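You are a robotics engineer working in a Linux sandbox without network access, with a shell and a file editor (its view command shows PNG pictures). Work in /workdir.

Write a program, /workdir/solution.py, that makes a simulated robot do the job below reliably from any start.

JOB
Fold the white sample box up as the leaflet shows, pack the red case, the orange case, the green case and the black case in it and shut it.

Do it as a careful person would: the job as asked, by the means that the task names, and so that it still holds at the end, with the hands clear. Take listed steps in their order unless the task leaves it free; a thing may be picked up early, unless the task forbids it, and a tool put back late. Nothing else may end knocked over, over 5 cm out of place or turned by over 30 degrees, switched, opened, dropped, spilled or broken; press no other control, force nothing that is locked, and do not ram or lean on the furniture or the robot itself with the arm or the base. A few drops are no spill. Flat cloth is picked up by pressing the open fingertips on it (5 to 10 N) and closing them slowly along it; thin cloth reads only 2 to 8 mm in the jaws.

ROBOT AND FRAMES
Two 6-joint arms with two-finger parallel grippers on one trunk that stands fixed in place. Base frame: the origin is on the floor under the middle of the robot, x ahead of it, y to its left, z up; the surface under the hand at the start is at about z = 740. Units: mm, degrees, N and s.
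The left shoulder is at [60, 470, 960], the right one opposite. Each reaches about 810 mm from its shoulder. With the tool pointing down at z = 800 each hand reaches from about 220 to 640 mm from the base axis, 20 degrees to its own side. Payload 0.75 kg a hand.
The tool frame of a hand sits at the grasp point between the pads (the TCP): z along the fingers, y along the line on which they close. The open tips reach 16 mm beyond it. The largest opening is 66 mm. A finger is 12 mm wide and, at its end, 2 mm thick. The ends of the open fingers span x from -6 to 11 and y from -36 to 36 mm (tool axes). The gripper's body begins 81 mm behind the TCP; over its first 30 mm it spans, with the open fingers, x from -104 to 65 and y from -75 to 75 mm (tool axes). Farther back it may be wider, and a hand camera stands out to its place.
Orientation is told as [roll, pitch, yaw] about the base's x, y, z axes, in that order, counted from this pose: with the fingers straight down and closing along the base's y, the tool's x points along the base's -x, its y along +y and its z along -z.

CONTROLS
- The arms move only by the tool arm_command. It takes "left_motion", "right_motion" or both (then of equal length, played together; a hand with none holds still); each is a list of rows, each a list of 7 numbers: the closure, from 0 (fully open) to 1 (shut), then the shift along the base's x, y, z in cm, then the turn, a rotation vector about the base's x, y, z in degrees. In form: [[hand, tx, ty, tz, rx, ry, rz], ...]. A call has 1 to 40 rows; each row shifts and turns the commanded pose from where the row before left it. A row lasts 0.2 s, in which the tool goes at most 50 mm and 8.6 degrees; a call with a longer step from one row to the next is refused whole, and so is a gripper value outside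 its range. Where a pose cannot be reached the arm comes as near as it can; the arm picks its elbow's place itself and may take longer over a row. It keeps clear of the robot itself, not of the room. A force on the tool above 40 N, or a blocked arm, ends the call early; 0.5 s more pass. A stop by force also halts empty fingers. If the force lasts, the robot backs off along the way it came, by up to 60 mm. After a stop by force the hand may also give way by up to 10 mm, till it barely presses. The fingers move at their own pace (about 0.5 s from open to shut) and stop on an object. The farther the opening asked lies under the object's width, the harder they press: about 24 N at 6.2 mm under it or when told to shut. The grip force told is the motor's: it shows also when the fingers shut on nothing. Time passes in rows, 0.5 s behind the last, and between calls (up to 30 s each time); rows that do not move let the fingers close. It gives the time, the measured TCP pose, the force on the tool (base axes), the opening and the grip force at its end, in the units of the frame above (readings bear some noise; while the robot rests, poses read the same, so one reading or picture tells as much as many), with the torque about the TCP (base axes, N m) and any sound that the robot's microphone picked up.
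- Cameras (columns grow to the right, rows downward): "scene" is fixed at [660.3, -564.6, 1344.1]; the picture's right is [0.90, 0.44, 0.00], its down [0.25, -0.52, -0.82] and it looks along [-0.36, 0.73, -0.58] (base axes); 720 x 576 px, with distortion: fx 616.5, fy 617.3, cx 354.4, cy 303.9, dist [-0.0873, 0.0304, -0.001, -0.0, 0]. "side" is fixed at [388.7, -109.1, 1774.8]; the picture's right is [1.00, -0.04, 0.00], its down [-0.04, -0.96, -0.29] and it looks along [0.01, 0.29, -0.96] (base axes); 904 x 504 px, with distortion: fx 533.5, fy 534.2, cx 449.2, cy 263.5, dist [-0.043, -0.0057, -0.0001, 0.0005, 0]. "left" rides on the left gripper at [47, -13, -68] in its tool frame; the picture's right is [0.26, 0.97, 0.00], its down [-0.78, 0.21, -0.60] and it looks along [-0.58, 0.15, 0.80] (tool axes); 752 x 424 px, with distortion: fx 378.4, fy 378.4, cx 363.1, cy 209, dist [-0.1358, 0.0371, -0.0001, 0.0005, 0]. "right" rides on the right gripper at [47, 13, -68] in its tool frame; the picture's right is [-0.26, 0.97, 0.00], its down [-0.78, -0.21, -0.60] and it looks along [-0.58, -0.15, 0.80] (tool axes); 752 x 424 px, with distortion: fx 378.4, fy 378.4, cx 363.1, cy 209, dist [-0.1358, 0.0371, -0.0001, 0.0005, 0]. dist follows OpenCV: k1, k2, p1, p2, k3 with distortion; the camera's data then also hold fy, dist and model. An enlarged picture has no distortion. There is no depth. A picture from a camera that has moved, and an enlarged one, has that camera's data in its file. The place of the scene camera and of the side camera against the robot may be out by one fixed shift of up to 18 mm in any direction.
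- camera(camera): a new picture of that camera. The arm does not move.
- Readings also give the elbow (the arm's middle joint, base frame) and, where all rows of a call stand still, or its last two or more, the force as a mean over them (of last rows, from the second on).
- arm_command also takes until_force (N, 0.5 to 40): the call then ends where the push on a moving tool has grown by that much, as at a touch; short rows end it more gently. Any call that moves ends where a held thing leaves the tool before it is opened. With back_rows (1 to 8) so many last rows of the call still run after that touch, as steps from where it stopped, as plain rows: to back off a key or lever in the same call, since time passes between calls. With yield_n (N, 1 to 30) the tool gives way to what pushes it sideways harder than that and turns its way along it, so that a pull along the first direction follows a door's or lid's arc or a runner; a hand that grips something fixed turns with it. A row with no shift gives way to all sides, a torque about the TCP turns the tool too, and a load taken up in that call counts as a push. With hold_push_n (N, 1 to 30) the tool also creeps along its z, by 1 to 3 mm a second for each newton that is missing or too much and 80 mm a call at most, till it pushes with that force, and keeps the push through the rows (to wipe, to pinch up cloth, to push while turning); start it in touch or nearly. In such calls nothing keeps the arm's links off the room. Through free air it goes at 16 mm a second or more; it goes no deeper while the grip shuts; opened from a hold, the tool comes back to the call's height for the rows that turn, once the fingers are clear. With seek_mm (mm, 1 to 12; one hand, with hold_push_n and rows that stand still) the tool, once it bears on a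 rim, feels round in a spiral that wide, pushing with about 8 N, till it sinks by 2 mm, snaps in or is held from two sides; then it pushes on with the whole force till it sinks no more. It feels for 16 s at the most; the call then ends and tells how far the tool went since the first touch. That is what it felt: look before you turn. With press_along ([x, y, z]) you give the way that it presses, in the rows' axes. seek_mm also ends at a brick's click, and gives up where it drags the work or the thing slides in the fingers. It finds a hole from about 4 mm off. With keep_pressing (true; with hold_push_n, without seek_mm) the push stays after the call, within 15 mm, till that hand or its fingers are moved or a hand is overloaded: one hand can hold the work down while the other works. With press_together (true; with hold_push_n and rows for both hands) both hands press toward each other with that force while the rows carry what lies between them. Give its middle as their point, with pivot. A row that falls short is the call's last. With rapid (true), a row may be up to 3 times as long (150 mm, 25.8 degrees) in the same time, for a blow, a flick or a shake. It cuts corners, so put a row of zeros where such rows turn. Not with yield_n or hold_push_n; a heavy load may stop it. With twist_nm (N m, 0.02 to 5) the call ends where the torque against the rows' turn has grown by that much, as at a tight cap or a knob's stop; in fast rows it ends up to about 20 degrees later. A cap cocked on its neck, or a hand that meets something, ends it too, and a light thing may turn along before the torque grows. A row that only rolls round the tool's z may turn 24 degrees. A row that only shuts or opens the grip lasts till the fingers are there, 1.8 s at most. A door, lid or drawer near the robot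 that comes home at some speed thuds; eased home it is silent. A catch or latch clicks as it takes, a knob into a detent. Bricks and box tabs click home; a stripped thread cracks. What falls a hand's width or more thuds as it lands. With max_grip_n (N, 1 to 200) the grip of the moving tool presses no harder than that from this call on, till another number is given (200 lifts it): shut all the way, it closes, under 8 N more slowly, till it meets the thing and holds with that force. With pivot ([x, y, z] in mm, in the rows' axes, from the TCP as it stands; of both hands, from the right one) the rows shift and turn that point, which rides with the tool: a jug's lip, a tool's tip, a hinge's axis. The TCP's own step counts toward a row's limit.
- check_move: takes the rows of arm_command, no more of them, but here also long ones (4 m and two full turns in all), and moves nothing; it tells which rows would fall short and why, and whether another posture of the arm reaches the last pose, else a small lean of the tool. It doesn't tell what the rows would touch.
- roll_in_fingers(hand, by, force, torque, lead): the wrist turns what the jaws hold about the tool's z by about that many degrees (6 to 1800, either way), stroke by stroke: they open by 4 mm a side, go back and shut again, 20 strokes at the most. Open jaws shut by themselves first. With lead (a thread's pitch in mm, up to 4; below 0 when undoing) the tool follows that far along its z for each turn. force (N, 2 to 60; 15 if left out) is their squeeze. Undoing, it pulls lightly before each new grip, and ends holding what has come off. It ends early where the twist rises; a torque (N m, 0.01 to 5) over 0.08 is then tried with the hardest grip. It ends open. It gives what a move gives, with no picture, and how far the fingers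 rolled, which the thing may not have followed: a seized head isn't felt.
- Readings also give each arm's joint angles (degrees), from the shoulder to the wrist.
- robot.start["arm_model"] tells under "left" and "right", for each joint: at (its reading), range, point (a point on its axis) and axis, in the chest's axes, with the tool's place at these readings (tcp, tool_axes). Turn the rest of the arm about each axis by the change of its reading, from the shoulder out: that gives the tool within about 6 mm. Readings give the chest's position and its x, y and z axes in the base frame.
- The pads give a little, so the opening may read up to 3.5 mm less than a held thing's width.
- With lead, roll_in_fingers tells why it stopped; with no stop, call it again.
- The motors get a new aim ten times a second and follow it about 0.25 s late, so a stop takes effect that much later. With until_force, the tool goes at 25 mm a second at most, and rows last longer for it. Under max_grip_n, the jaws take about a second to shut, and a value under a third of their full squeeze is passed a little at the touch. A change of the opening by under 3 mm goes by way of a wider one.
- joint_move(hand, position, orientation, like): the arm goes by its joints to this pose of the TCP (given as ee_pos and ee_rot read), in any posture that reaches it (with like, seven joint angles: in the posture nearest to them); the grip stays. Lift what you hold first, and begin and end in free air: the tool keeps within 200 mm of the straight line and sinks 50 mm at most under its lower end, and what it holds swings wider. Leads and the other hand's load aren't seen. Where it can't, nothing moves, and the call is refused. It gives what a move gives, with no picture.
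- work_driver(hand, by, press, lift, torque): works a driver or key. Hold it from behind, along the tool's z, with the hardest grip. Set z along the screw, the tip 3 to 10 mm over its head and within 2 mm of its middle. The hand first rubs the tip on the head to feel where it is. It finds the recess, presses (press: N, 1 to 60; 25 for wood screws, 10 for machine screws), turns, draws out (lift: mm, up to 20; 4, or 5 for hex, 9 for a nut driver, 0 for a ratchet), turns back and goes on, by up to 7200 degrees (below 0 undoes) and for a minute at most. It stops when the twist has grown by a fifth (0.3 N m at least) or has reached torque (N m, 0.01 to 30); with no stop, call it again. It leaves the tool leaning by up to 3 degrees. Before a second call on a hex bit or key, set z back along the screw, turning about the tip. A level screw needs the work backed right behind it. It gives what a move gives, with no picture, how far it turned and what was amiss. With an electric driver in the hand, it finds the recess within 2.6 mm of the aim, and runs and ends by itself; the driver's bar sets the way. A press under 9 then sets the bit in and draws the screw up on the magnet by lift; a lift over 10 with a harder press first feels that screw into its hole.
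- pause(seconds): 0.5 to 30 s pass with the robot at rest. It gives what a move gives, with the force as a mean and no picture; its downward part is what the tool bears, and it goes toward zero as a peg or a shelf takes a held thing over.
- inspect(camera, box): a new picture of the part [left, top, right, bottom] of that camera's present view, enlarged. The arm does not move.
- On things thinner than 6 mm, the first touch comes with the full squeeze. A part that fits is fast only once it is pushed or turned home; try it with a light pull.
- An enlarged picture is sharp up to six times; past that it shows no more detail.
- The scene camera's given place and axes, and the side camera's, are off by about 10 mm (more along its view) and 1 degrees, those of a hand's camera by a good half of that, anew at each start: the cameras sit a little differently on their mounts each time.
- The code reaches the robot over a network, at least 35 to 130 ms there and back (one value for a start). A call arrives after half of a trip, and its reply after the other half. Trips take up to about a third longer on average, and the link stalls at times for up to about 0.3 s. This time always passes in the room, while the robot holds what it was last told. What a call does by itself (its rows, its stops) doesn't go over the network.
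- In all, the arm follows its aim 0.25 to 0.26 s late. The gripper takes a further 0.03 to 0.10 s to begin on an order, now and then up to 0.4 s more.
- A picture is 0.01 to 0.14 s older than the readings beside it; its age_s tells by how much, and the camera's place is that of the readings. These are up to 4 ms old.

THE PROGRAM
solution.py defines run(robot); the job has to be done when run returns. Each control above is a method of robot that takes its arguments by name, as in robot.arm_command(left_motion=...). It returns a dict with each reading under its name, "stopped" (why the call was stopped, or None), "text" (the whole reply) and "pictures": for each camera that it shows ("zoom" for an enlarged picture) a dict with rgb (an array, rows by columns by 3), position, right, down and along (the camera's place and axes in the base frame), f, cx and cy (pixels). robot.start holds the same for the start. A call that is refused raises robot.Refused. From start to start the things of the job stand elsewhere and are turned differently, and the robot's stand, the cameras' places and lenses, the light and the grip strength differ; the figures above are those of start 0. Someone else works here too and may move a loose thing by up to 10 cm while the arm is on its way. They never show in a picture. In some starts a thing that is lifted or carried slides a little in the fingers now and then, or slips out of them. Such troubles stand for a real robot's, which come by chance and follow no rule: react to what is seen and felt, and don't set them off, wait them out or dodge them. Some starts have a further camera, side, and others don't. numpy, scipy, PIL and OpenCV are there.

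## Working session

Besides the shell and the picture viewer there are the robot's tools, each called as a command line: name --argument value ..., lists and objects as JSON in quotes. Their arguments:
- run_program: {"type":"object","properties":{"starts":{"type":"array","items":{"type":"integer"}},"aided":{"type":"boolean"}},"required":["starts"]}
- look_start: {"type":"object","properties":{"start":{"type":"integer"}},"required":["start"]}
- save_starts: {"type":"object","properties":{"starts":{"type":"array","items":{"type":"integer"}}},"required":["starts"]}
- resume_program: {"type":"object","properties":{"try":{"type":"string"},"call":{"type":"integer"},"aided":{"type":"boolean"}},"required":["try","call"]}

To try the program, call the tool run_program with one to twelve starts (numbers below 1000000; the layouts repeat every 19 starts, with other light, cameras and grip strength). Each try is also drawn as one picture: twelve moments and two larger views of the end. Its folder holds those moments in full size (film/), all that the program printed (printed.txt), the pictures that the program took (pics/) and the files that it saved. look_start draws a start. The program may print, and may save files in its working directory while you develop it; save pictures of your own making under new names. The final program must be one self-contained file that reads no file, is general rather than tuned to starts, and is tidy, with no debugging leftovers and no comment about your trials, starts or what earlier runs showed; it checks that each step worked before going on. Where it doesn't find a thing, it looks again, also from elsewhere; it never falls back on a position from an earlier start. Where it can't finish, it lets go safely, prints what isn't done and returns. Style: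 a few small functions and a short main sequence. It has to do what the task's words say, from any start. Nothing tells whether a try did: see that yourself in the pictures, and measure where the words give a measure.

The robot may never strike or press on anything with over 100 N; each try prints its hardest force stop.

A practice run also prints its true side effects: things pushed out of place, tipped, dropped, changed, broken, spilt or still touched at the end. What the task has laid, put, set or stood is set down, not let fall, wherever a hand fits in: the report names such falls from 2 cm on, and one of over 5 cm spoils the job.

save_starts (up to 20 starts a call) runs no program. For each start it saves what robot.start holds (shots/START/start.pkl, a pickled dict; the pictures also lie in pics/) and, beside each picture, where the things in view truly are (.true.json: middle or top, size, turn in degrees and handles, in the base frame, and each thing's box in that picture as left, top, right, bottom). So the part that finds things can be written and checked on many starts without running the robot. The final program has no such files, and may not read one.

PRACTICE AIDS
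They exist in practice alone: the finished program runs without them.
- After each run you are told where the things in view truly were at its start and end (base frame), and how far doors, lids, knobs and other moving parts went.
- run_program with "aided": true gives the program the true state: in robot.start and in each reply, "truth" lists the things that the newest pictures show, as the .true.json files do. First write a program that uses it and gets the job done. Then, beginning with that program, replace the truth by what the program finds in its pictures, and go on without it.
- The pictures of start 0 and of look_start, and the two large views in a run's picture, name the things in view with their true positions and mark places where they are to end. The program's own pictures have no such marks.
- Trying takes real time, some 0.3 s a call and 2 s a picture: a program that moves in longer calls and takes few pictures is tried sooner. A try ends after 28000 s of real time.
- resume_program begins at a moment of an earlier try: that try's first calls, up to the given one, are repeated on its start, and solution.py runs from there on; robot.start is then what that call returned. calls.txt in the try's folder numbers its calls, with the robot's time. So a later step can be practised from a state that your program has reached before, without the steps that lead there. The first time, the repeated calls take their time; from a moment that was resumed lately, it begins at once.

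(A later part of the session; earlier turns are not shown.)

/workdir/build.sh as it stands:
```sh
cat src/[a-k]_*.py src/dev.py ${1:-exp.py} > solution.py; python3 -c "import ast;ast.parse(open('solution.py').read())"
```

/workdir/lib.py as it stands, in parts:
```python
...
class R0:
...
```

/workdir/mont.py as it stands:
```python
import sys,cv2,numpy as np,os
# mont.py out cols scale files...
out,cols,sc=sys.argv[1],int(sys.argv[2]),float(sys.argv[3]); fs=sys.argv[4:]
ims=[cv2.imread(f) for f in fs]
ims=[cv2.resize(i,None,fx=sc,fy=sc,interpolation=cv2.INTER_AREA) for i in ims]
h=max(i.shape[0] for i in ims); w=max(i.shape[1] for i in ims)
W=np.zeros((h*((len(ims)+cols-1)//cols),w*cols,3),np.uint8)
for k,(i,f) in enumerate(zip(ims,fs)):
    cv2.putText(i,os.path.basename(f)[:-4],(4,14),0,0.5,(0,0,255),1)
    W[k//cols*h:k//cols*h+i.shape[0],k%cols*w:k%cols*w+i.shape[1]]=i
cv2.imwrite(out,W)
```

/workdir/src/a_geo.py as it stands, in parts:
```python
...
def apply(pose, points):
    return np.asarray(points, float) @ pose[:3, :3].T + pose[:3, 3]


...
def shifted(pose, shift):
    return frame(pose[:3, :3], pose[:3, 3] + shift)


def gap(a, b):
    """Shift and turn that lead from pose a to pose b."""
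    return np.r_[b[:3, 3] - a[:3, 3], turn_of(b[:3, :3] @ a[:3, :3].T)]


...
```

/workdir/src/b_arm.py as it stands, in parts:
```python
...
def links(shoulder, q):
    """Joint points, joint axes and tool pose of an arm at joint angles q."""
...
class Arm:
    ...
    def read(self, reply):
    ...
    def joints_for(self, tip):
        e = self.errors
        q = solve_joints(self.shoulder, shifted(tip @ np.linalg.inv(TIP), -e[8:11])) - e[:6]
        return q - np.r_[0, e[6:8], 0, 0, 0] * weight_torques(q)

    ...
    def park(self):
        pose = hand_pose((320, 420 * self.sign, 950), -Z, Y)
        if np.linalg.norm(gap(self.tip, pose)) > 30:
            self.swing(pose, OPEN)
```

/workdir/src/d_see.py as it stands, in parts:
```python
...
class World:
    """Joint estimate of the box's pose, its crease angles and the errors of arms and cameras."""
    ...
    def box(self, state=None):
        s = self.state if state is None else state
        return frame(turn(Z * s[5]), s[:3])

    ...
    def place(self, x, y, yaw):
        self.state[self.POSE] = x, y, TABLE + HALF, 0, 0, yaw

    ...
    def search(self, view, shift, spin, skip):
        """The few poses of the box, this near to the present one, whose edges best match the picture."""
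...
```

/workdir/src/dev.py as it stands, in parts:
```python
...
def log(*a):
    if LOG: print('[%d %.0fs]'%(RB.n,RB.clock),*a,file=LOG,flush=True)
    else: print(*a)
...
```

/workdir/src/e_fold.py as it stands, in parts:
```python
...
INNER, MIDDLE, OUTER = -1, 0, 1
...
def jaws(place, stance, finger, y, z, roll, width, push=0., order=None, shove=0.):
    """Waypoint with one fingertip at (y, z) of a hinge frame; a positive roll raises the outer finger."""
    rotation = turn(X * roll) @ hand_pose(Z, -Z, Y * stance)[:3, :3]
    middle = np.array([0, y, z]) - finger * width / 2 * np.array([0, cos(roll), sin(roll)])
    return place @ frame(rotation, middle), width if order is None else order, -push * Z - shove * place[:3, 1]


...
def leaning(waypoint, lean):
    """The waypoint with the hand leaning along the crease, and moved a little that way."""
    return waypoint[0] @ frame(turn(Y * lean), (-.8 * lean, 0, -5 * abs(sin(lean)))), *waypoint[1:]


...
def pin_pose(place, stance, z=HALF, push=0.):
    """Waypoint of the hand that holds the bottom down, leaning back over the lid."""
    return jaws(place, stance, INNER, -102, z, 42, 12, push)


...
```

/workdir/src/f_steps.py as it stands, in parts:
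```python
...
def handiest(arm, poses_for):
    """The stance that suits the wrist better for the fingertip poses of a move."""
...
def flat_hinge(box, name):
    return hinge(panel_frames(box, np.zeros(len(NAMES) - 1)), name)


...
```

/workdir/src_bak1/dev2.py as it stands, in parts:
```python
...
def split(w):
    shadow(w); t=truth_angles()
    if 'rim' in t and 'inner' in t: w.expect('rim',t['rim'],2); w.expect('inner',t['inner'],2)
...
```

```bash
cd /workdir; for s in 10 15 18 2; do echo "=== $s"; V=1 python3 lg.py 063_start$s 'fold front' | cut -c1-700 | head -7; done; python3 - <<'E'
import re,glob
# all rim strokes in batch 064
for d in sorted(glob.glob('runs/064*')):
    L=open(d+'/log.txt').read().split('\n'); out=[]
    for l in L:
        m=re.search(r'\] fold (\S+) (\S+) (\S+)',l)
        if m: out.append(m[1][0]+m[1][-1]+m[2])
        if 'ear ' in l and '] ear' in l: out.append('e')
        if 'FAIL' in l: out.append('F!')
        if '] bring' in l: out.append('b')
        if 'station' in l: out.append('|')
    print(d[5:],' '.join(out))
E
```

```text
=== 10

198/430 fold front -0 -1; land [1.7 -10.3 0.] in 10.5 [11. -8. 21.]; held -9.0 inside 9.1 w 59.9 sq 16; part 24 [1.8 -8.9 1.9] w 58.4/58.9 sq 7; part 38 [1.5 -9. 2.4] w 57.2/57.9 sq 3; part 60 [-2.8 -14.7 2.9] w 53.6/55.6 sq 3; sc.59 s-~86 s-=72 F=24 P=362,227,38; le.84 s-~86; CHEAT ['side-']; le.82
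212/456 fold front 24 -1; land [-4.7 -14.2 0.6] in 14.0 [-3. 1. 16.]; held -13.8 inside 11.3 w 58.1 sq 6; part 40 [-5. -11.4 2.] w 57.1/56.0 sq 9; part 55 [-5.8 -11.5 2.5] w 54.0/54.1 sq 1; part 79 [-7.8 -18.4 2.6] w 46.7/50.0 sq 0; sc.58 in~83 fe+~55 fe-~63 s+=68 fe+=68 fe-=70 F=46 in=78 P=360,236,38; le.77 fe+~56 fe-~63
226/490 bring [17.2 -25.2 0. 0. 0. -5.6]; sc.53 fe+~56 F~46 s+=81 fe+=75 F=39 P=388,219,30; le.77 F~45 rim~-6 fe+~56 fe-=65; CHEAT ['front ear+']; le.75 F~44 rim~-6
238/506 fold front 47 -1; land [-7. -28.1 0.9] in 25.1 [-6. 0. 24.]; part 102 [-8. -28.2 2.5] w 34.6/36.5 sq 2; sc.51 in~79 rim~-5 fe+~75 fe-~65 s+~80 s+=67 fe+=86 fe-=87 F=62 in=74 P=384,227,31; le.58 in~80 rim~-5 fe-~65 fe+~77 s+~80; CHEAT ['front ear-', 'side+']; le.78 in~81 rim~-4 fe+~77
256/548 p5 tip [3.4 -63.6 51.7] err [3.4 5.9 -7.7] f [9. -8. 3.] w 38.1 0.8; snap p5 s+=71 fe+=117 fe-=109 F=78 in=96 P=383,226,31; p7 tip [3.5 -53.4 43.6] err [3.5 4.9 -4.4] f [6. -6. 17.] w 40.0 3.0; snap p7 s+=85 s-=84 fe+=142 fe-=131 F=93 P=384,225,31; p9 tip [4.6 -54.7 43.6] err [4.6 2. 7.1] f [0. -1. 31.] w 34.9 17.8; snap p9 P=386,223,31; p11 tip [8.6 -64.6 44.4] err [8.6 -5.6 18.1] f [-18. 16. 30.] w 34.5 27.4; snap p11 P=394,217,31; FAIL force r3; le.63 in~82 rim~20 fe-~100 F~68 s-~73 fe+~77 fe+=87 fe-=87 F=62 in=89 P=384,234,31; CHEAT ['rim', 'side-']; le.84 in~83 fe-~99
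276/570 p5 tip [2.3 -52.2 41.] err [2.3 9.3 -14.] f [14. -12. -5.] w 39.9 0.5; snap p5 F=82 rim=3 in=108 P=383,239,32; p7 tip [3. -50.3 36.6] err [3. 7.3 -7.5] f [3. -3. 4.] w 40.5 11.2; snap p7 F=71 in=101 P=378,248,31; p9 tip [4.2 -52.1 32.8] err [4.2 4.1 -1.] f [3. -4. 10.] w 39.7 26.9; snap p9 F=64 in=110 P=377,253,31; p11 tip [6.1 -59.3 31.8] err [6.1 0.1 6.9] f [-13. 12. 13.] w 39.5 26.0; snap p11 in=113 P=380,247,33; p14 tip [6.9 -67.9 28.4] err [6.9 -2. 12.] f [-15. 14. 19.] w 39.6 25.2; snap p14 t7 s+=90 s-=90 in=120 P=383,244,33; p15 tip [7. -68.5 28.4] err [7. -2.7 12.] f [-12. 11. 18.] w 39.6 25.7; snap p15 t7 P=384,243,33; p16 tip [7.2 -72.3 25.7] err [7.2 -6.5 14.3] f [0. 0. 27
=== 15

283/521 fold front -0 1; land [-2.3 -12.1 1.1] in 10.5 [5. -0. 25.]; held -11.5 inside 11.1 w 61.9 sq 13; part 24 [-2. -11.8 2.1] w 60.4/60.7 sq 8; part 39 [-2.8 -14.4 2.4] w 59.2/59.6 sq 3; part 62 [-2.5 -13.6 3.3] w 54.2/56.6 sq 3; si.34 F~76 s-~79 s+~88 s+=72 s-=72 F=28 P=366,209,147; le.65 s+~83; CHEAT ['side+']; le.67
297/547 fold front 25 1; land [-2.5 -14. 0.7] in 14.3 [-6. 5. 23.]; held -13.2 inside 10.1 w 56.6 sq 8; part 41 [-1.8 -10.4 1.8] w 54.8/54.6 sq 7; part 55 [-2.1 -10.5 2.4] w 53.2/52.9 sq 4; !! stopped in row 10 (left hand): the held thing left the tool; the commanded pose is now the measured one; part 79 [-4.9 -11.6 2.8] w 48.1/49.3 sq 1; si.77 F=37 P=360,197,148; le.75
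312/581 fold front 37 1; land [-0.6 -18.7 1.3] in 19.7 [-0. -1. 26.]; held -18.3 inside 13.7 w 53.6 sq 3; !! stopped in row 24 (left hand): the held thing left the tool; the commanded pose is now the measured one; !! stopped in row 1 (left hand): the held thing left the tool; the commanded pose is now the measured one; part 97 [-5.8 -13.1 2.6] w 38.6/40.9 sq 0; si.68 in~86 F~40 fe-~67 fe+~63 fe+=72 fe-=72 F=48 in=75 P=351,186,150; le.56 in~84 F~42 fe+~63
327/616 bring [26.1 29.1 0. 0. 0. -2.1]; si.83 fe+~63 in~81 s+=84 fe+=80 fe-=68 F=43 P=376,221,145; le.34 fe+~63 in~81; CHEAT ['front ear+']; le.67
338/633 fold front 42 1; land [-0.5 -22.1 1.5] in 22.2 [6. -2. 25.]; part 97 [-4.9 -23.2 2.4] w 38.6/40.8 sq 0; si.48 in~79 F~42 fe-~69 s+=79 fe-=75 F=51 in=72 P=369,221,147; le.70
353/668 p5 tip [0.6 -77.5 60.1] err [0.6 0.4 -2.6] f [14. -7. -4.] w 35.1 0.1; snap p5 in=90 P=359,208,147; p7 tip [-1.1 -58.7 55.4] err [-1.1 -1.1 3.3] f [4. -0. 13.] w 39.0 0.0; snap p7 fe-=84 F=59 in=100 P=355,200,146; p9 tip [-5.7 -56.3 54.6] err [-5.8 0.9 15.5] f [-4. 4. 30.] w 32.7 0.0; snap p9 P=359,198,146; FAIL force r3; si.75 in~83 F~57 s-=77 fe+=77 fe-=77 F=51 in=89 P=358,195,146; le.85
=== 18

264/506 fold front 0 -1; land [-0.5 -10.4 -0.1] in 9.5 [11. -10. 18.]; held -8.8 inside 9.2 w 60.0 sq 9; part 24 [-0.6 -9.2 2.1] w 58.5/58.9 sq 10; part 38 [-0.8 -9.2 2.4] w 57.2/58.0 sq 5; part 60 [-0.4 -7.6 3.7] w 50.4/55.6 sq 0; si.62 in~80 rim~7 F~7 s+~81 s+=74 s-=75 F=19 P=388,236,30; le.39 in~75; CHEAT ['front']; le.77 in~80
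278/530 fold front 19 -1; land [-0.1 -12.3 -0.4] in 12.5 [-8. 5. 15.]; held -11.8 inside 11.4 w 59.9 sq 12; part 35 [-0.4 -11.3 1.4] w 57.2/58.1 sq 3; part 50 [-0.5 -10.8 2.2] w 56.4/56.4 sq 5; FAIL force r7; si.83 in~79 s-=72 F=26 P=386,240,30; le.77 in~79 rim~7
291/549 fold front 28 -1; land [0.7 -18. -0.5] in 15.4 [4. -3. 16.]; held -16.9 inside 12.4 w 57.7 sq 5; part 45 [0.4 -12.7 1.8] w 55.7/55.1 sq 5; part 60 [0.3 -10.6 2.1] w 53.2/52.8 sq 6; part 84 [-1.6 -8.6 3.7] w 47.1/48.0 sq 5; si.83 in~78 s+=71 F=42 in=83 P=383,246,30; le.77 in~78 rim~6
304/584 fold front 42 -1; land [-1.7 -23.4 0.1] in 22.5 [-1. -1. 17.]; part 98 [-2.7 -20.3 2.5] w 38.7/40.2 sq 1; si.81 fe+~67 fe-~68 fe+=75 fe-=75 F=55 in=72 P=381,248,30; le.78 fe+~67 fe-~68
312/609 bring [18.3 -23.2 0. 0. 0. 0.4]; si.85 fe+~67 fe-~68 s+=82 fe+=81 F=52 P=402,225,31; le.65 fe+~67 fe-~68
325/628 p5 tip [2.2 -76.7 64.1] err [2.2 -0.1 1.2] f [15. -12. -4.] w 35.7 0.1; snap p5 in=88 P=398,235,31; p7 tip [1.7 -59.9 57.8] err [1.7 -2.4 5.8] f [12. -10. 1.] w 39.6 0.2; snap p7 fe+=84 fe-=87 F=64 in=96 P=395,239,31; p9 tip [2.2 -62.1 57.5] err [2.2 -5.1 18.4] f [-13. 7. 26.] w 33.2 1.1; snap p9 fe-=80 F=58 in=99; p11 tip [3.4 -76. 55.7] err [3.4 -17.6 28.2] f [-12. 4. 27.] w 23.8 0.1; snap p11 t14 s-=75 fe+=81 fe-=77 F=54 P=397,237,31; p14 tip [1.4 -67.5 14.8] err [1.4 -1.7 -1.6] f [-12. 9. 5.] w 9.6 0.1; snap p14 s+=79 fe+=74 fe-=69 F=40 in=86 P=381,277,28; p15 tip [2.2 -69.5 14.5] err [2.2 -3.6 -1.9] f [-13. 10. 4.] w 0.0 23.0; snap p15; p16 tip [-1.4 -62.1 -0.6] err [-1.4 3.8 -1
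=== 2

242/513 fold front 0 1; land [13.2 -13.2 0.4] in 10.5 [4. -3. 17.]; held -10.5 inside 10.1 w 60.9 sq 13; part 24 [13.9 -9.9 2.1] w 59.3/59.8 sq 8; part 38 [14.5 -10.3 3.] w 57.7/58.7 sq 3; !! stopped in row 14 (left hand): the held thing left the tool; the commanded pose is now the measured one; part 61 [11. -14.1 3.1] w 51.2/56.1 sq 0; le.64 in~84 s+~81 s+=72 s-=72 F=21 P=354,200,67; CHEAT ['side+']; le.79
258/543 fold front 23 1; land [2.8 -14.2 -0.4] in 13.8 [-4. 4. 22.]; held -13.3 inside 12.2 w 59.3 sq 8; part 40 [3.5 -11.8 2.2] w 59.3/57.1 sq 13; part 55 [4.1 -11.6 2.9] w 56.5/55.1 sq 7; part 79 [4.7 -10.5 3.8] w 48.1/50.7 sq 0; le.79 F=28 P=345,206,68
271/579 bring [34.6 -2.4 0. 0. 0. 3.3]; le.75 in~83 F~28 s+=82 fe+=61 F=20 P=384,205,71
279/590 fold front 27 1; land [4.4 -18.1 -0.5] in 15.2 [8. -1. 20.]; held -16.8 inside 16.9 w 62.4 sq 9; part 46 [5.3 -17. 2.2] w 59.0/59.0 sq 6; part 62 [6.3 -15.9 3.] w 56.7/55.8 sq 9; !! stopped in row 10 (left hand): the held thing left the tool; the commanded pose is now the measured one; part 89 [6.4 -17. 3.9] w 45.4/48.8 sq 0; le.77 in~83 s+=78 s-=76 F=26 P=366,218,72
292/625 fold front 30 1; land [-0.8 -16. -0.4] in 16.2 [5. -3. 17.]; held -14.9 inside 13.5 w 58.0 sq 6; part 47 [-0. -12.8 2.6] w 56.0/55.1 sq 7; part 63 [0.7 -12.4 3.1] w 52.5/52.4 sq 6; part 88 [1.8 -14.6 4.] w 44.1/46.8 sq 0; le.49 in~84 rim~6 F~37 fe+~59 fe-~64 s+~80 s-~75 s+=70 s-=69 fe+=70 fe-=69 F=48 in=77 P=358,224,73; sc.61 fe+~60 fe-~63 s+~78; le.55 fe+~59 fe-~64 s+~78
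306/661 bring [22.2 -20.1 0. 0. 0. -1.4]; sc.76 fe+~60 s+=81 fe+=78 F=44 P=380,205,70; le.88 fe+~60; CHEAT ['front ear+']; le.79
064_start1 | b s+0 s+19 s+32 s+47 F! b F! s+55 s-0 F! s-1 s-0 s-1 s-0 b s-0 s-0 s-0 s-0 s-1 s-1 b s-1
064_start10 | s+0 s+24 s+48 s--0 b s-3 s-27 s-40 e b e e e rm0 rm8 b rm9 rm22 | b F! b
064_start12 | s+0 s+-0 s+17 s+41 s-0 s-24 s-50 e b e F! e F! e rm0 rm8 rm22 | b F! F! F! F!
064_start15 | b s+0 F! s+0 s+25 s+31 s+52 b s--0 s-23 s-49 b e F! e b e e b e e rm0 rm16 rm28 | b
064_start21 | s+0 s+0 s+24 F! s+26 b s+28 s+29 b s+35 s+57 s-0 s-24 s-36 e b e e e b rm0 rm13 rm16 rm26 | b b F! F!
064_start23 | b s+0 s+16 s+37 s-0 s-6 s-28 s-37 e b e e e rm0 rm10 rm15 rm17 rm21 rm25 | b F! F! F! F!
064_start25 | b s+0 s+21 s+42 s-0 s-13 s-25 s-25 b s-28 b s-33 s-50 b s-66 F! e e e b e rm0 rm1 rm1 rm0 rm2 rm1 rm1 rm1 rm1 rm8 | b F! b F! b F! b F!
064_start36 | b s+0 s+21 s+45 b s--0 s-21 s-46 b e b e e e e rm0 rm11 rm14 b rm24 b rm24 | b F! b b b b b b b b b
064_start51 | b s+0 s+18 s+30 s+35 b s-0 s-23 s-31 s-51 e b e e e F! b e F! b e rm0 b b rm11 rm15 rm17 rm20 rm21 rm30 rm30 b rm30 rm32 rm33 b rm35
064_start56 | s+0 s+1 s+23 s+41 s-0 s-3 s-28 s-39 e b e e e rm0 rm7 rm8 b rm24 rm35 rm50 | b F! F! F!
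064_start57 | s+0 s+15 b s+26 s+44 s--0 s-18 F! s-29 s-33 b s-38 F! s-38 e e e e rm0 rm3 b rm13 rm22 | b b
064_start65 | b s+0 s+21 s+38 s-0 s-20 F! s-28 s-53 e b e e e rm0 rm16 F! rm21 rm12 rm11 rm19 | b F! F! F!
```

```bash
cd /workdir; cat t6.py; cat t7.py; cat lib.py; python3 t6.py | head -30; ls -t v | head -5
```

```text
from lib import *
import json
def things(n):
    out={}
    for f in glob.glob('shots/%d/pics/*.true.json'%n):
        d=json.load(open(f)); d=d if isinstance(d,list) else d.get('things',d)
        for t in d:
            if 'centre' in t and not t['name'].startswith('white sample box ') and not t['name'].startswith('white sample box:'): out[(t['name'],tuple(t['centre']))]=t
    return list(out.values())
def blank(x,y,yaw):
    F=panel_frames(frame(turn(Z*yaw),(x,y,0)),np.zeros(14))
    return [apply(p,np.c_[o,np.zeros(len(o))])[:,:2] for p,(*_,o) in zip(F,PANELS.values())]
def rect(t):
    return apply(frame(turn(Z*t['yaw']),t['centre']),np.array([(1,1,0),(1,-1,0),(-1,-1,0),(-1,1,0)])*np.array(t['size'])/2)[:,:2]
if __name__=='__main__':
    ims=[]
    for n in range(19):
        im=np.full((250,380,3),255,'u1'); P=lambda p:np.c_[190-np.array(p)[:,1]/4,235-np.array(p)[:,0]/4].astype('i4')
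        for v in range(-600,601,200): cv2.polylines(im,[P([(0,v),(900,v)])],0,(225,225,225)); cv2.polylines(im,[P([(v+200,-700),(v+200,700)])],0,(225,225,225))
        for s in (1,-1): cv2.circle(im,tuple(P([(60,470*s)])[0].tolist()),590//4,(255,200,200))
        for t in things(n):
            if t['name']=='white sample box':
                for o in blank(*t['centre'][:2],t['yaw']): cv2.polylines(im,[P(o)],1,(0,0,0))
            else: cv2.polylines(im,[P(rect(t))],1,(0,0,255) if t['name']=='case' else (0,160,0),2)
        cv2.putText(im,str(n),(5,20),0,.7,(0,0,0),2); ims.append(im)
    ims.append(ims[0]*0+255)
    cv2.imwrite('v/m.png',np.vstack([np.hstack(ims[i:i+4]) for i in range(0,20,4)]))
from t6 import *
import time
ims=[]
for n in range(19):
    w=World(R0(n)); th=things(n); b=[t for t in th if t['name']=='white sample box'][0]; w.place(*b['centre'][:2],b['yaw'])
    w.cases={i:frame(turn(Z*t['yaw']),np.r_[t['centre'][:2],TABLE]) for i,t in enumerate(th) if t['name']=='case'}
    L=w.arms['left']; s1=choose_station(w,L); w.place(*s1[:2,3],b['yaw'])
    for k in NAMES[1:]: w.expect(k,80 if 'side' in k else 66 if 'ear' in k else 40*(k=='rim'),1)
    arm=w.arms['right' if cos(w.state[5])>0 else 'left']; t=time.time(); s2=roll_station(w,arm,w.other(arm)); t=time.time()-t
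    H=w.other(arm); pl=flat_hinge(s2,'front'); st=handiest(H,lambda s:[pin_pose(pl,s)[0]]); pp=pin_pose(pl,st)[0]
    print(n,s1[:2,3],b['yaw'],'->',s2[:2,3],'%.0f'%heading(s2[:,0]),'crowd %.0f'%crowding(w,footprint(w),s2,FINGER_PLACES[2:]),roll_way(arm,s2,45),'pin slack %.0f'%H.slack(pp),'body',apply(pp,-Z*130),'camx',pp[:2,0],'%.1fs'%t)
import sys,os,pickle,numpy as np,cv2,glob
src=''.join(open(f).read() for f in sorted(glob.glob('/workdir/src/[a-k]_*.py'))+['/workdir/src/dev.py'])
exec(compile(src,'src','exec'))
class R0:
    def __init__(s,n): s.start=pickle.load(open('/workdir/shots/%d/start.pkl'%n,'rb'))
def world(n=18,x=410,y=215,yaw=35,**ang):
    w=World(R0(n)); w.place(x,y,yaw,1,1); return w
def qs(a,path):
    Q=np.array([a.joints_for(p[0]) for st in path for p in st[1]]); return Q.min(0),Q.max(0)
m.png
m2.png
gright2.png
gright0.png
f_right.png
```

View /workdir/v/m.png

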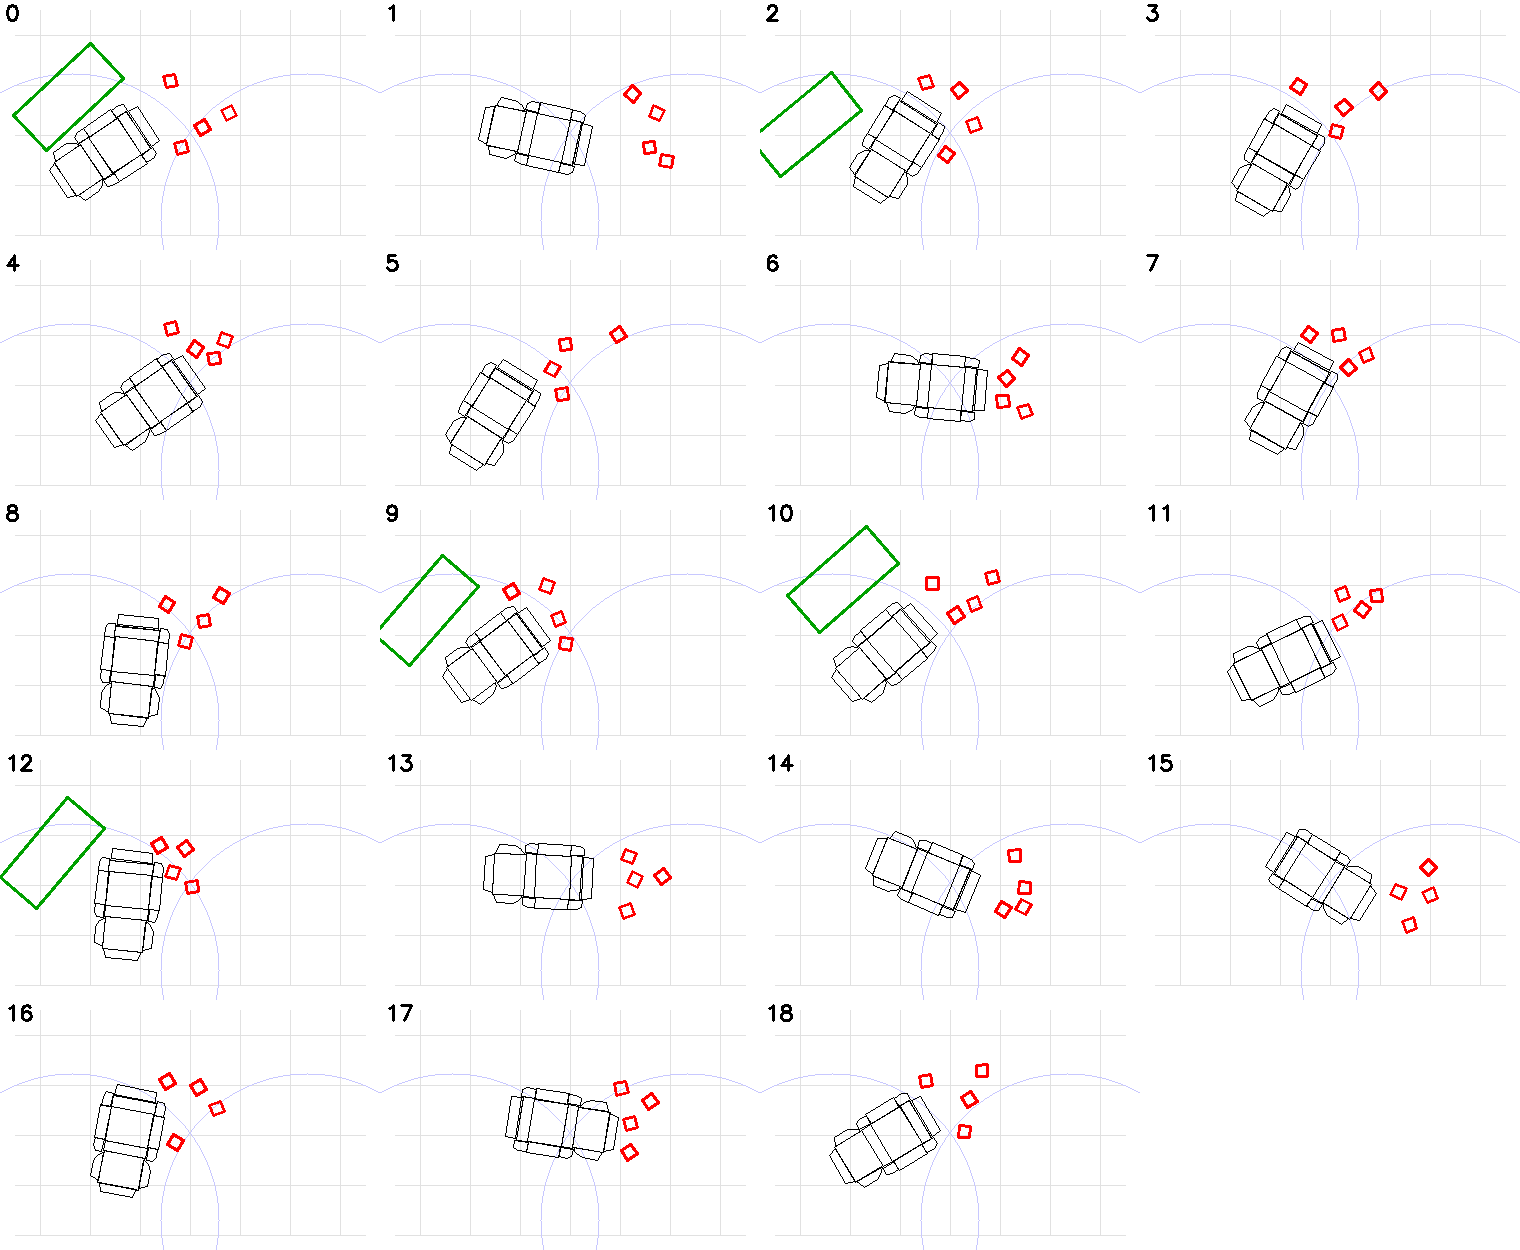

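View /workdir/start0/pics/000_scene.png

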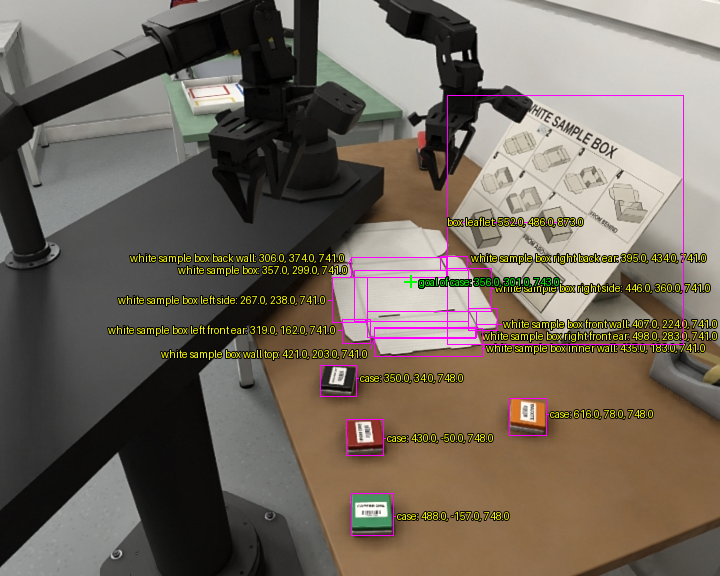

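```bash
cd /workdir; cat > t9.py <<'E'
from lib import *
BODY=np.array(list(itertools.product((-107,62),(-75,75),(-97,-127))))
for n,(x,y,yaw) in ((12,(340,190,29)),(10,(368,181,30)),(10,(367,185,31)),(6,(355,133,8)),(0,(398,164,30))):
    w=World(R0(n)); w.place(x,y,yaw); L=w.arms['left']; pl=flat_hinge(w.box(),'front')
    st=handiest(L,lambda s:[pin_pose(pl,s)[0]]); p=pin_pose(pl,st)[0]
    P=apply(p,BODY); print(n,st,L.joints_for(p),'minx',P[P[:,0].argsort()[:3]].round().tolist())
print(R0(0).start['arm_model']['left'])
E
python3 t9.py; grep -n -m6 -A1 'pin tip' runs/064_start12/log.txt | cut -c1-300; grep '!!' runs/064_start*/log.txt | sed 's/.*!! //' | sed 's/[0-9.]\+/N/g' | cut -c1-170 | sort | uniq -c | sort -rn | head -20; python3 mont.py v/m.png 4 0.5 $(ls runs/064_start10/dbg/*_[zy]* | head -4) $(ls runs/064_start56/dbg/*_[z]* | head -2) $(ls runs/064_start36/dbg/*_[z]* | head -2)
```

```text
12 -1 [ -32.6   25.9  144.4 -145.1   33.7   81.7] minx [[204.0, 308.0, 791.0], [213.0, 290.0, 769.0], [258.0, 210.0, 892.0]]
10 -1 [ -31.6   27.3  138.9 -141.    30.4   77. ] minx [[230.0, 297.0, 791.0], [240.0, 279.0, 769.0], [285.0, 200.0, 892.0]]
10 -1 [ -31.5   27.   139.8 -142.9   30.8   78.2] minx [[227.0, 298.0, 791.0], [237.0, 281.0, 769.0], [284.0, 203.0, 892.0]]
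6 -1 [ -31.1   31.1  126.8 -102.1   32.1   56.6] minx [[270.0, 292.0, 791.0], [273.0, 272.0, 769.0], [286.0, 182.0, 892.0]]
0 -1 [ -31.3   29.5  131.6 -134.4   26.7   69.8] minx [[260.0, 280.0, 791.0], [270.0, 262.0, 769.0], [315.0, 183.0, 892.0]]
{'at': [24.95, 6.44, 0.0, 98.55, -0.06, 75.75, 24.85], 'range': [[-175.0, 175.0], [-104.0, 70.0], [0.0, 0.0], [2.0, 178.0], [-175.0, 175.0], [-105.0, 126.0], [-175.0, 175.0]], 'point': [[60.0, 470.0, -48.0], [60.0, 470.0, 0.0], [60.0, 470.0, 0.0], [144.1, 430.8, 291.4], [319.3, 349.3, 239.7], [406.9, 308.6, 213.8], [405.7, 309.3, 109.1]], 'axis': [[0.0, 0.0, -1.0], [0.4219, 0.9066, 0.0], [0.0, 0.0, 0.0], [0.4219, 0.9066, 0.0], [-0.8758, 0.4075, 0.2587], [0.4222, 0.9065, 0.001], [0.0113, -0.0064, 0.9999]], 'slides': [False, False, False, False, False, False, False], 'tcp': [404.7, 309.9, 14.1], 'tool_axes': [[-0.9999, 0.0012, 0.0105], [0.0013, 1.0, 0.0064], [-0.0105, 0.0064, -0.9999]]}
117:[204 418s] pin tip [-9.5  9.8 16.7] err [ -9.5 -18.7  11.2] f [ 3. -1.  4.] w 12.4 0.0
118-[204 418s] roll None [np.float64(6.229439290056733e-14), np.float64(30.85851217278321), np.float64(-1.2912349295949364)]
--
123:[218 444s] pin tip [-10.6   6.   20.3] err [-10.6 -22.5  14.7] f [-0. -0.  5.] w 11.5 0.1
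124-[218 444s] roll None [np.float64(0.40826323704703427), np.float64(34.586663528440425), np.float64(-5.331416614901093)]
--
129:[232 470s] pin tip [-9.6  5.8 21.9] err [ -9.6 -22.7  16.4] f [0. 3. 4.] w 11.6 0.1
130-[232 470s] roll None [np.float64(0.13314537151684247), np.float64(35.029024474692044), np.float64(-5.3663524669159575)]
--
135:[246 496s] pin tip [-8.7  4.9 22.8] err [ -8.7 -23.6  17.3] f [-2.  3.  6.] w 12.2 0.1
136-[246 496s] roll None [np.float64(0.4449963439465974), np.float64(34.59307098489017), np.float64(-5.409419708824091)]
     42 stopped in row N (left hand): the held thing left the tool; the commanded pose is now the measured one
     17 stopped in row N (left hand): the force on the tool passed its limit at N N (the readings are from after the stop); the commanded pose is now the measured one
      2 stopped in row N (right hand): the force on the tool passed its limit at N N (the readings are from after the stop); the commanded pose is now the measured one
      1 stopped in row N (right hand): the held thing left the tool; the commanded pose is now the measured one
      1 stopped in row N (right hand): the force on the tool passed its limit at N N (the readings are from after the stop) (hand on the other arm); the commanded pose is now the
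      1 stopped in row N (left hand): the force on the tool passed its limit at N N (the readings are from after the stop) (hand on the robot's body); the commanded pose is now t
```

View /workdir/v/m.png

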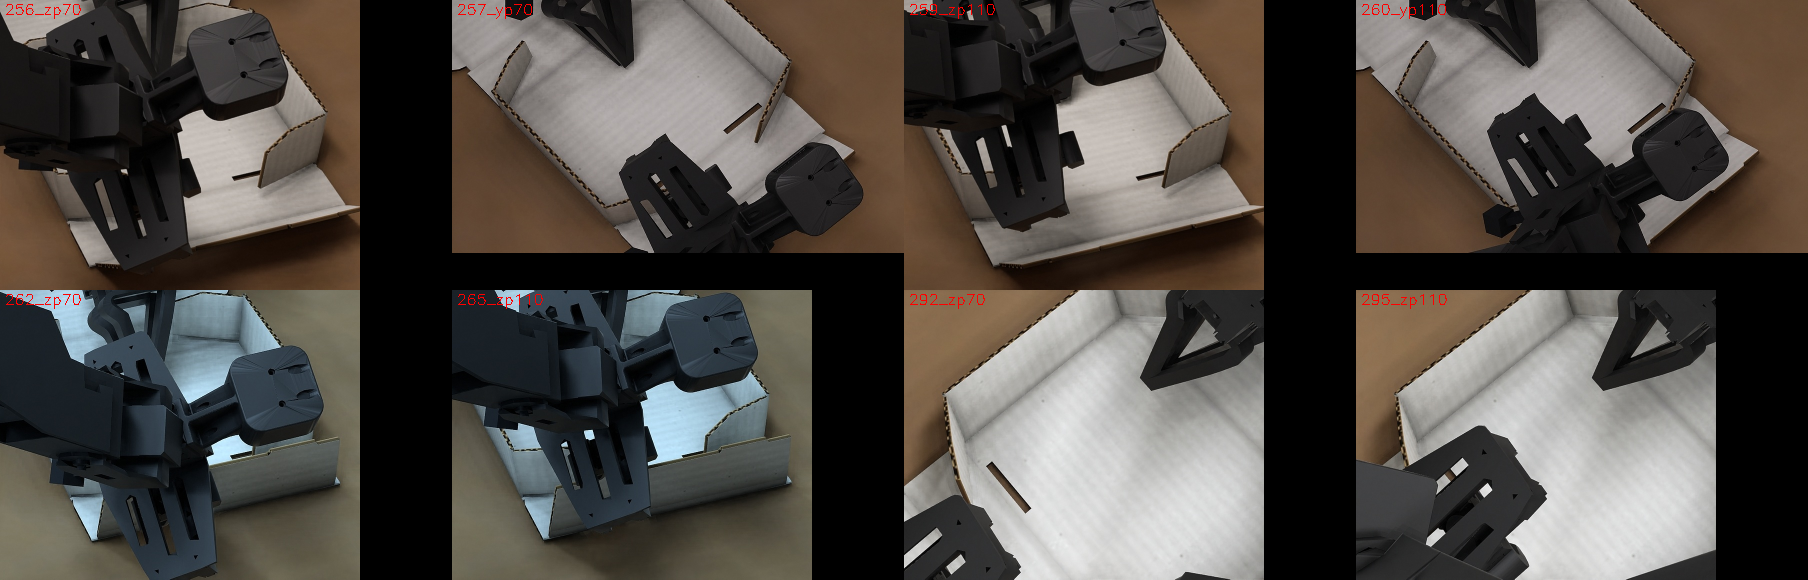

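```bash
cd /workdir; cat > e1.py <<'E'
def job(robot):
    w=World(robot); L,R=w.arms['left'],w.arms['right']; L.park(); R.park()
    def chk(a,tip,tag):
        path=[a.joints_for(shifted(tip,Z*120)),a.joints_for(tip)]; q0=a.goal; aim=a.aim; rows=[]
        qs=[q0+(path[0]-q0)*s for s in np.linspace(0,1,13)[1:]]+[a.joints_for(shifted(tip,Z*z)) for z in (80,40,0)]
        for q in qs:
            n=links(a.shoulder,q)[2]; st=gap(aim,n); aim=n; rows.append([1.,*(st[:3]/10),*st[3:]])
        r=robot.check_move(**{a.side+'_motion':rows})
        log(tag,'wrist',apply(tip,-Z*216.5).round(),'q',path[1].round(),r['text'].replace('\n',' ')[:330])
    for x in (320,340,360,380):
        w.place(x,190,30); pl=flat_hinge(w.box(),'front')
        for st in (1,-1): chk(L,pin_pose(pl,st)[0],'pin %d %d'%(x,st))
    for x in (320,345,370):
        w.place(x,170,35); pl=flat_hinge(w.box(),'front')
        for st in (1,-1): chk(R,leaning(jaws(pl,st,INNER,-8,14,0,9),35*st)[0],'roll %d %d'%(x,st))
E
sh build.sh e1.py
```

```text
(no output)
```

run_program --starts '[12]'

```text
start 12: the program ran to its end; ended at 6 s after 16 calls; force stops 0; side effects: none; picture: runs/065_start12/film.png
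truly, at the start (base frame, mm): white sample box middle [378.0, 245.0, 741.0], turned 84.0 degrees; case middle [392.0, -9.0, 748.0], turned 8.0 degrees; white sample box inside top [376.0, 245.0, 743.0], turned 84.0 degrees; case middle [545.0, 17.0, 748.0], turned 128.0 degrees; case middle [559.0, 123.0, 748.0], turned -60.0 degrees; case middle [450.0, 69.0, 748.0], turned -19.0 degrees; white sample box left side middle [366.0, 137.0, 741.0], turned to 0.0 degrees (shut 90.0, open 0.0); white sample box left front ear middle [458.0, 127.0, 741.0], turned to -0.0 degrees (shut 90.0, open 0.0); white sample box right side middle [390.0, 352.0, 741.0], turned to 0.0 degrees (shut 90.0, open 0.0); white sample box left back ear middle [276.0, 148.0, 741.0], turned to 0.0 degrees (shut 90.0, open 0.0); white sample box right front ear middle [482.0, 342.0, 741.0], turned to -0.0 degrees (shut 90.0, open 0.0); white sample box right back ear middle [300.0, 362.0, 741.0], turned to 0.0 degrees (shut 90.0, open 0.0); white sample box front wall middle [468.0, 235.0, 741.0], turned to -0.0 degrees (shut 90.0, open 0.0); white sample box back wall middle [287.0, 255.0, 741.0], turned to -0.0 degrees (shut 90.0, open 0.0); white sample box wall top middle [492.0, 232.0, 741.0], turned to -0.0 degrees (shut 90.0, open 0.0); box leaflet middle [527.0, 552.0, 873.0], turned -40.0 degrees
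truly, at the end (base frame, mm): white sample box middle [378.0, 245.0, 741.0], turned 84.0 degrees; case middle [392.0, -9.0, 748.0], turned 8.0 degrees; white sample box inside top [376.0, 245.0, 743.0], turned 84.0 degrees; case middle [545.0, 17.0, 748.0], turned 128.0 degrees; case middle [559.0, 123.0, 748.0], turned -60.0 degrees; case middle [450.0, 69.0, 748.0], turned -19.0 degrees; white sample box right back ear middle [300.0, 362.0, 741.0], turned to 0.0 degrees (shut 90.0, open 0.0); white sample box right side middle [390.0, 352.0, 741.0], turned to 0.0 degrees (shut 90.0, open 0.0); white sample box right lid wing middle [211.0, 362.0, 741.0], turned to 0.0 degrees (shut 90.0, open 0.0); box leaflet middle [527.0, 552.0, 873.0], turned -40.0 degrees; white sample box back wall middle [287.0, 255.0, 741.0], turned to -0.0 degrees (shut 90.0, open 0.0); white sample box right front ear middle [482.0, 342.0, 741.0], turned to -0.0 degrees (shut 90.0, open 0.0); white sample box lid middle [202.0, 265.0, 741.0], turned to -0.0 degrees (shut 90.0, open 0.0); white sample box front wall middle [468.0, 235.0, 741.0], turned to -0.0 degrees (shut 90.0, open 0.0); white sample box wall top middle [492.0, 232.0, 741.0], turned to -0.0 degrees (shut 90.0, open 0.0); white sample box inner wall middle [517.0, 229.0, 741.0], turned to 0.0 degrees (shut 90.0, open 0.0)
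truly, parts that move: white sample box left side turns from 90 (shut) to 0 (open) degrees: 0 at the start, 0 to 0 on the way, 0 at the end; white sample box left front ear turns from 90 (shut) to 0 (open) degrees: -0 at the start, -0 to -0 on the way, -0 at the end; white sample box right side turns from 90 (shut) to 0 (open) degrees: 0 at the start, 0 to 0 on the way, 0 at the end; white sample box left back ear turns from 90 (shut) to 0 (open) degrees: 0 at the start, 0 to 0 on the way, 0 at the end; white sample box right front ear turns from 90 (shut) to 0 (open) degrees: -0 at the start, -0 to -0 on the way, -0 at the end; white sample box right back ear turns from 90 (shut) to 0 (open) degrees: 0 at the start, 0 to 0 on the way, 0 at the end; white sample box front wall turns from 90 (shut) to 0 (open) degrees: -0 at the start, -0 to -0 on the way, -0 at the end; white sample box back wall turns from 90 (shut) to 0 (open) degrees: -0 at the start, -0 to -0 on the way, -0 at the end
```

```bash
cd /workdir; cut -c1-430 runs/$(ls runs | tail -1)/log.txt
```

```text
[3 5s] pin 320 1 wrist [233. 340. 908.] q [ -37.   25.  148. -154.   36.  -94.] left hand would fall short: row 15 (row 15: the arm would meet the robot's body; short by 25.0 mm and 0.0 degrees; no clear posture reaches the last pose from here; it does with the tool turned by [-6.0, 10.0, -10.0] degrees about the base axes)
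[4 5s] pin 320 -1 wrist [233. 340. 908.] q [ -36.   25.  148. -153.   36.   85.] every row is in reach
[5 5s] pin 340 1 wrist [253. 340. 908.] q [ -34.   26.  145. -149.   34.  -97.] left hand would fall short: row 15 (row 15: the arm would meet the robot's body; short by 11.0 mm and 0.0 degrees; no clear posture reaches the last pose from here; it does with the tool turned by [13.0, 8.0, 0.0] degrees about the base axes)
[6 5s] pin 340 -1 wrist [253. 340. 908.] q [ -33.   26.  145. -147.   34.   82.] every row is in reach
[7 5s] pin 360 1 wrist [273. 340. 908.] q [ -32.   27.  142. -144.   32. -100.] every row is in reach
[8 5s] pin 360 -1 wrist [273. 340. 908.] q [ -31.   27.  141. -142.   32.   79.] every row is in reach
[9 5s] pin 380 1 wrist [293. 340. 908.] q [ -30.   27.  138. -138.   30. -104.] every row is in reach
[10 5s] pin 380 -1 wrist [293. 340. 908.] q [ -29.   28.  138. -136.   30.   75.] every row is in reach
[11 5s] roll 320 1 wrist [233.  29. 936.] q [  71.   52.   70.  -38.   34. -117.] every row is in reach
[12 5s] roll 320 -1 wrist [233.  29. 936.] q [ 71.  53.  69. -37.  34.  62.] every row is in reach
[13 5s] roll 345 1 wrist [258.  29. 936.] q [  68.   54.   67.  -35.   34. -122.] every row is in reach
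[14 5s] roll 345 -1 wrist [258.  29. 936.] q [ 68.  54.  66. -34.  35.  57.] every row is in reach
[15 5s] roll 370 1 wrist [283.  29. 936.] q [  66.   56.   63.  -32.   34. -127.] every row is in reach
[16 5s] roll 370 -1 wrist [283.  29. 936.] q [ 66.  56.  61. -31.  35.  52.] every row is in reach
[16 5s] END
```

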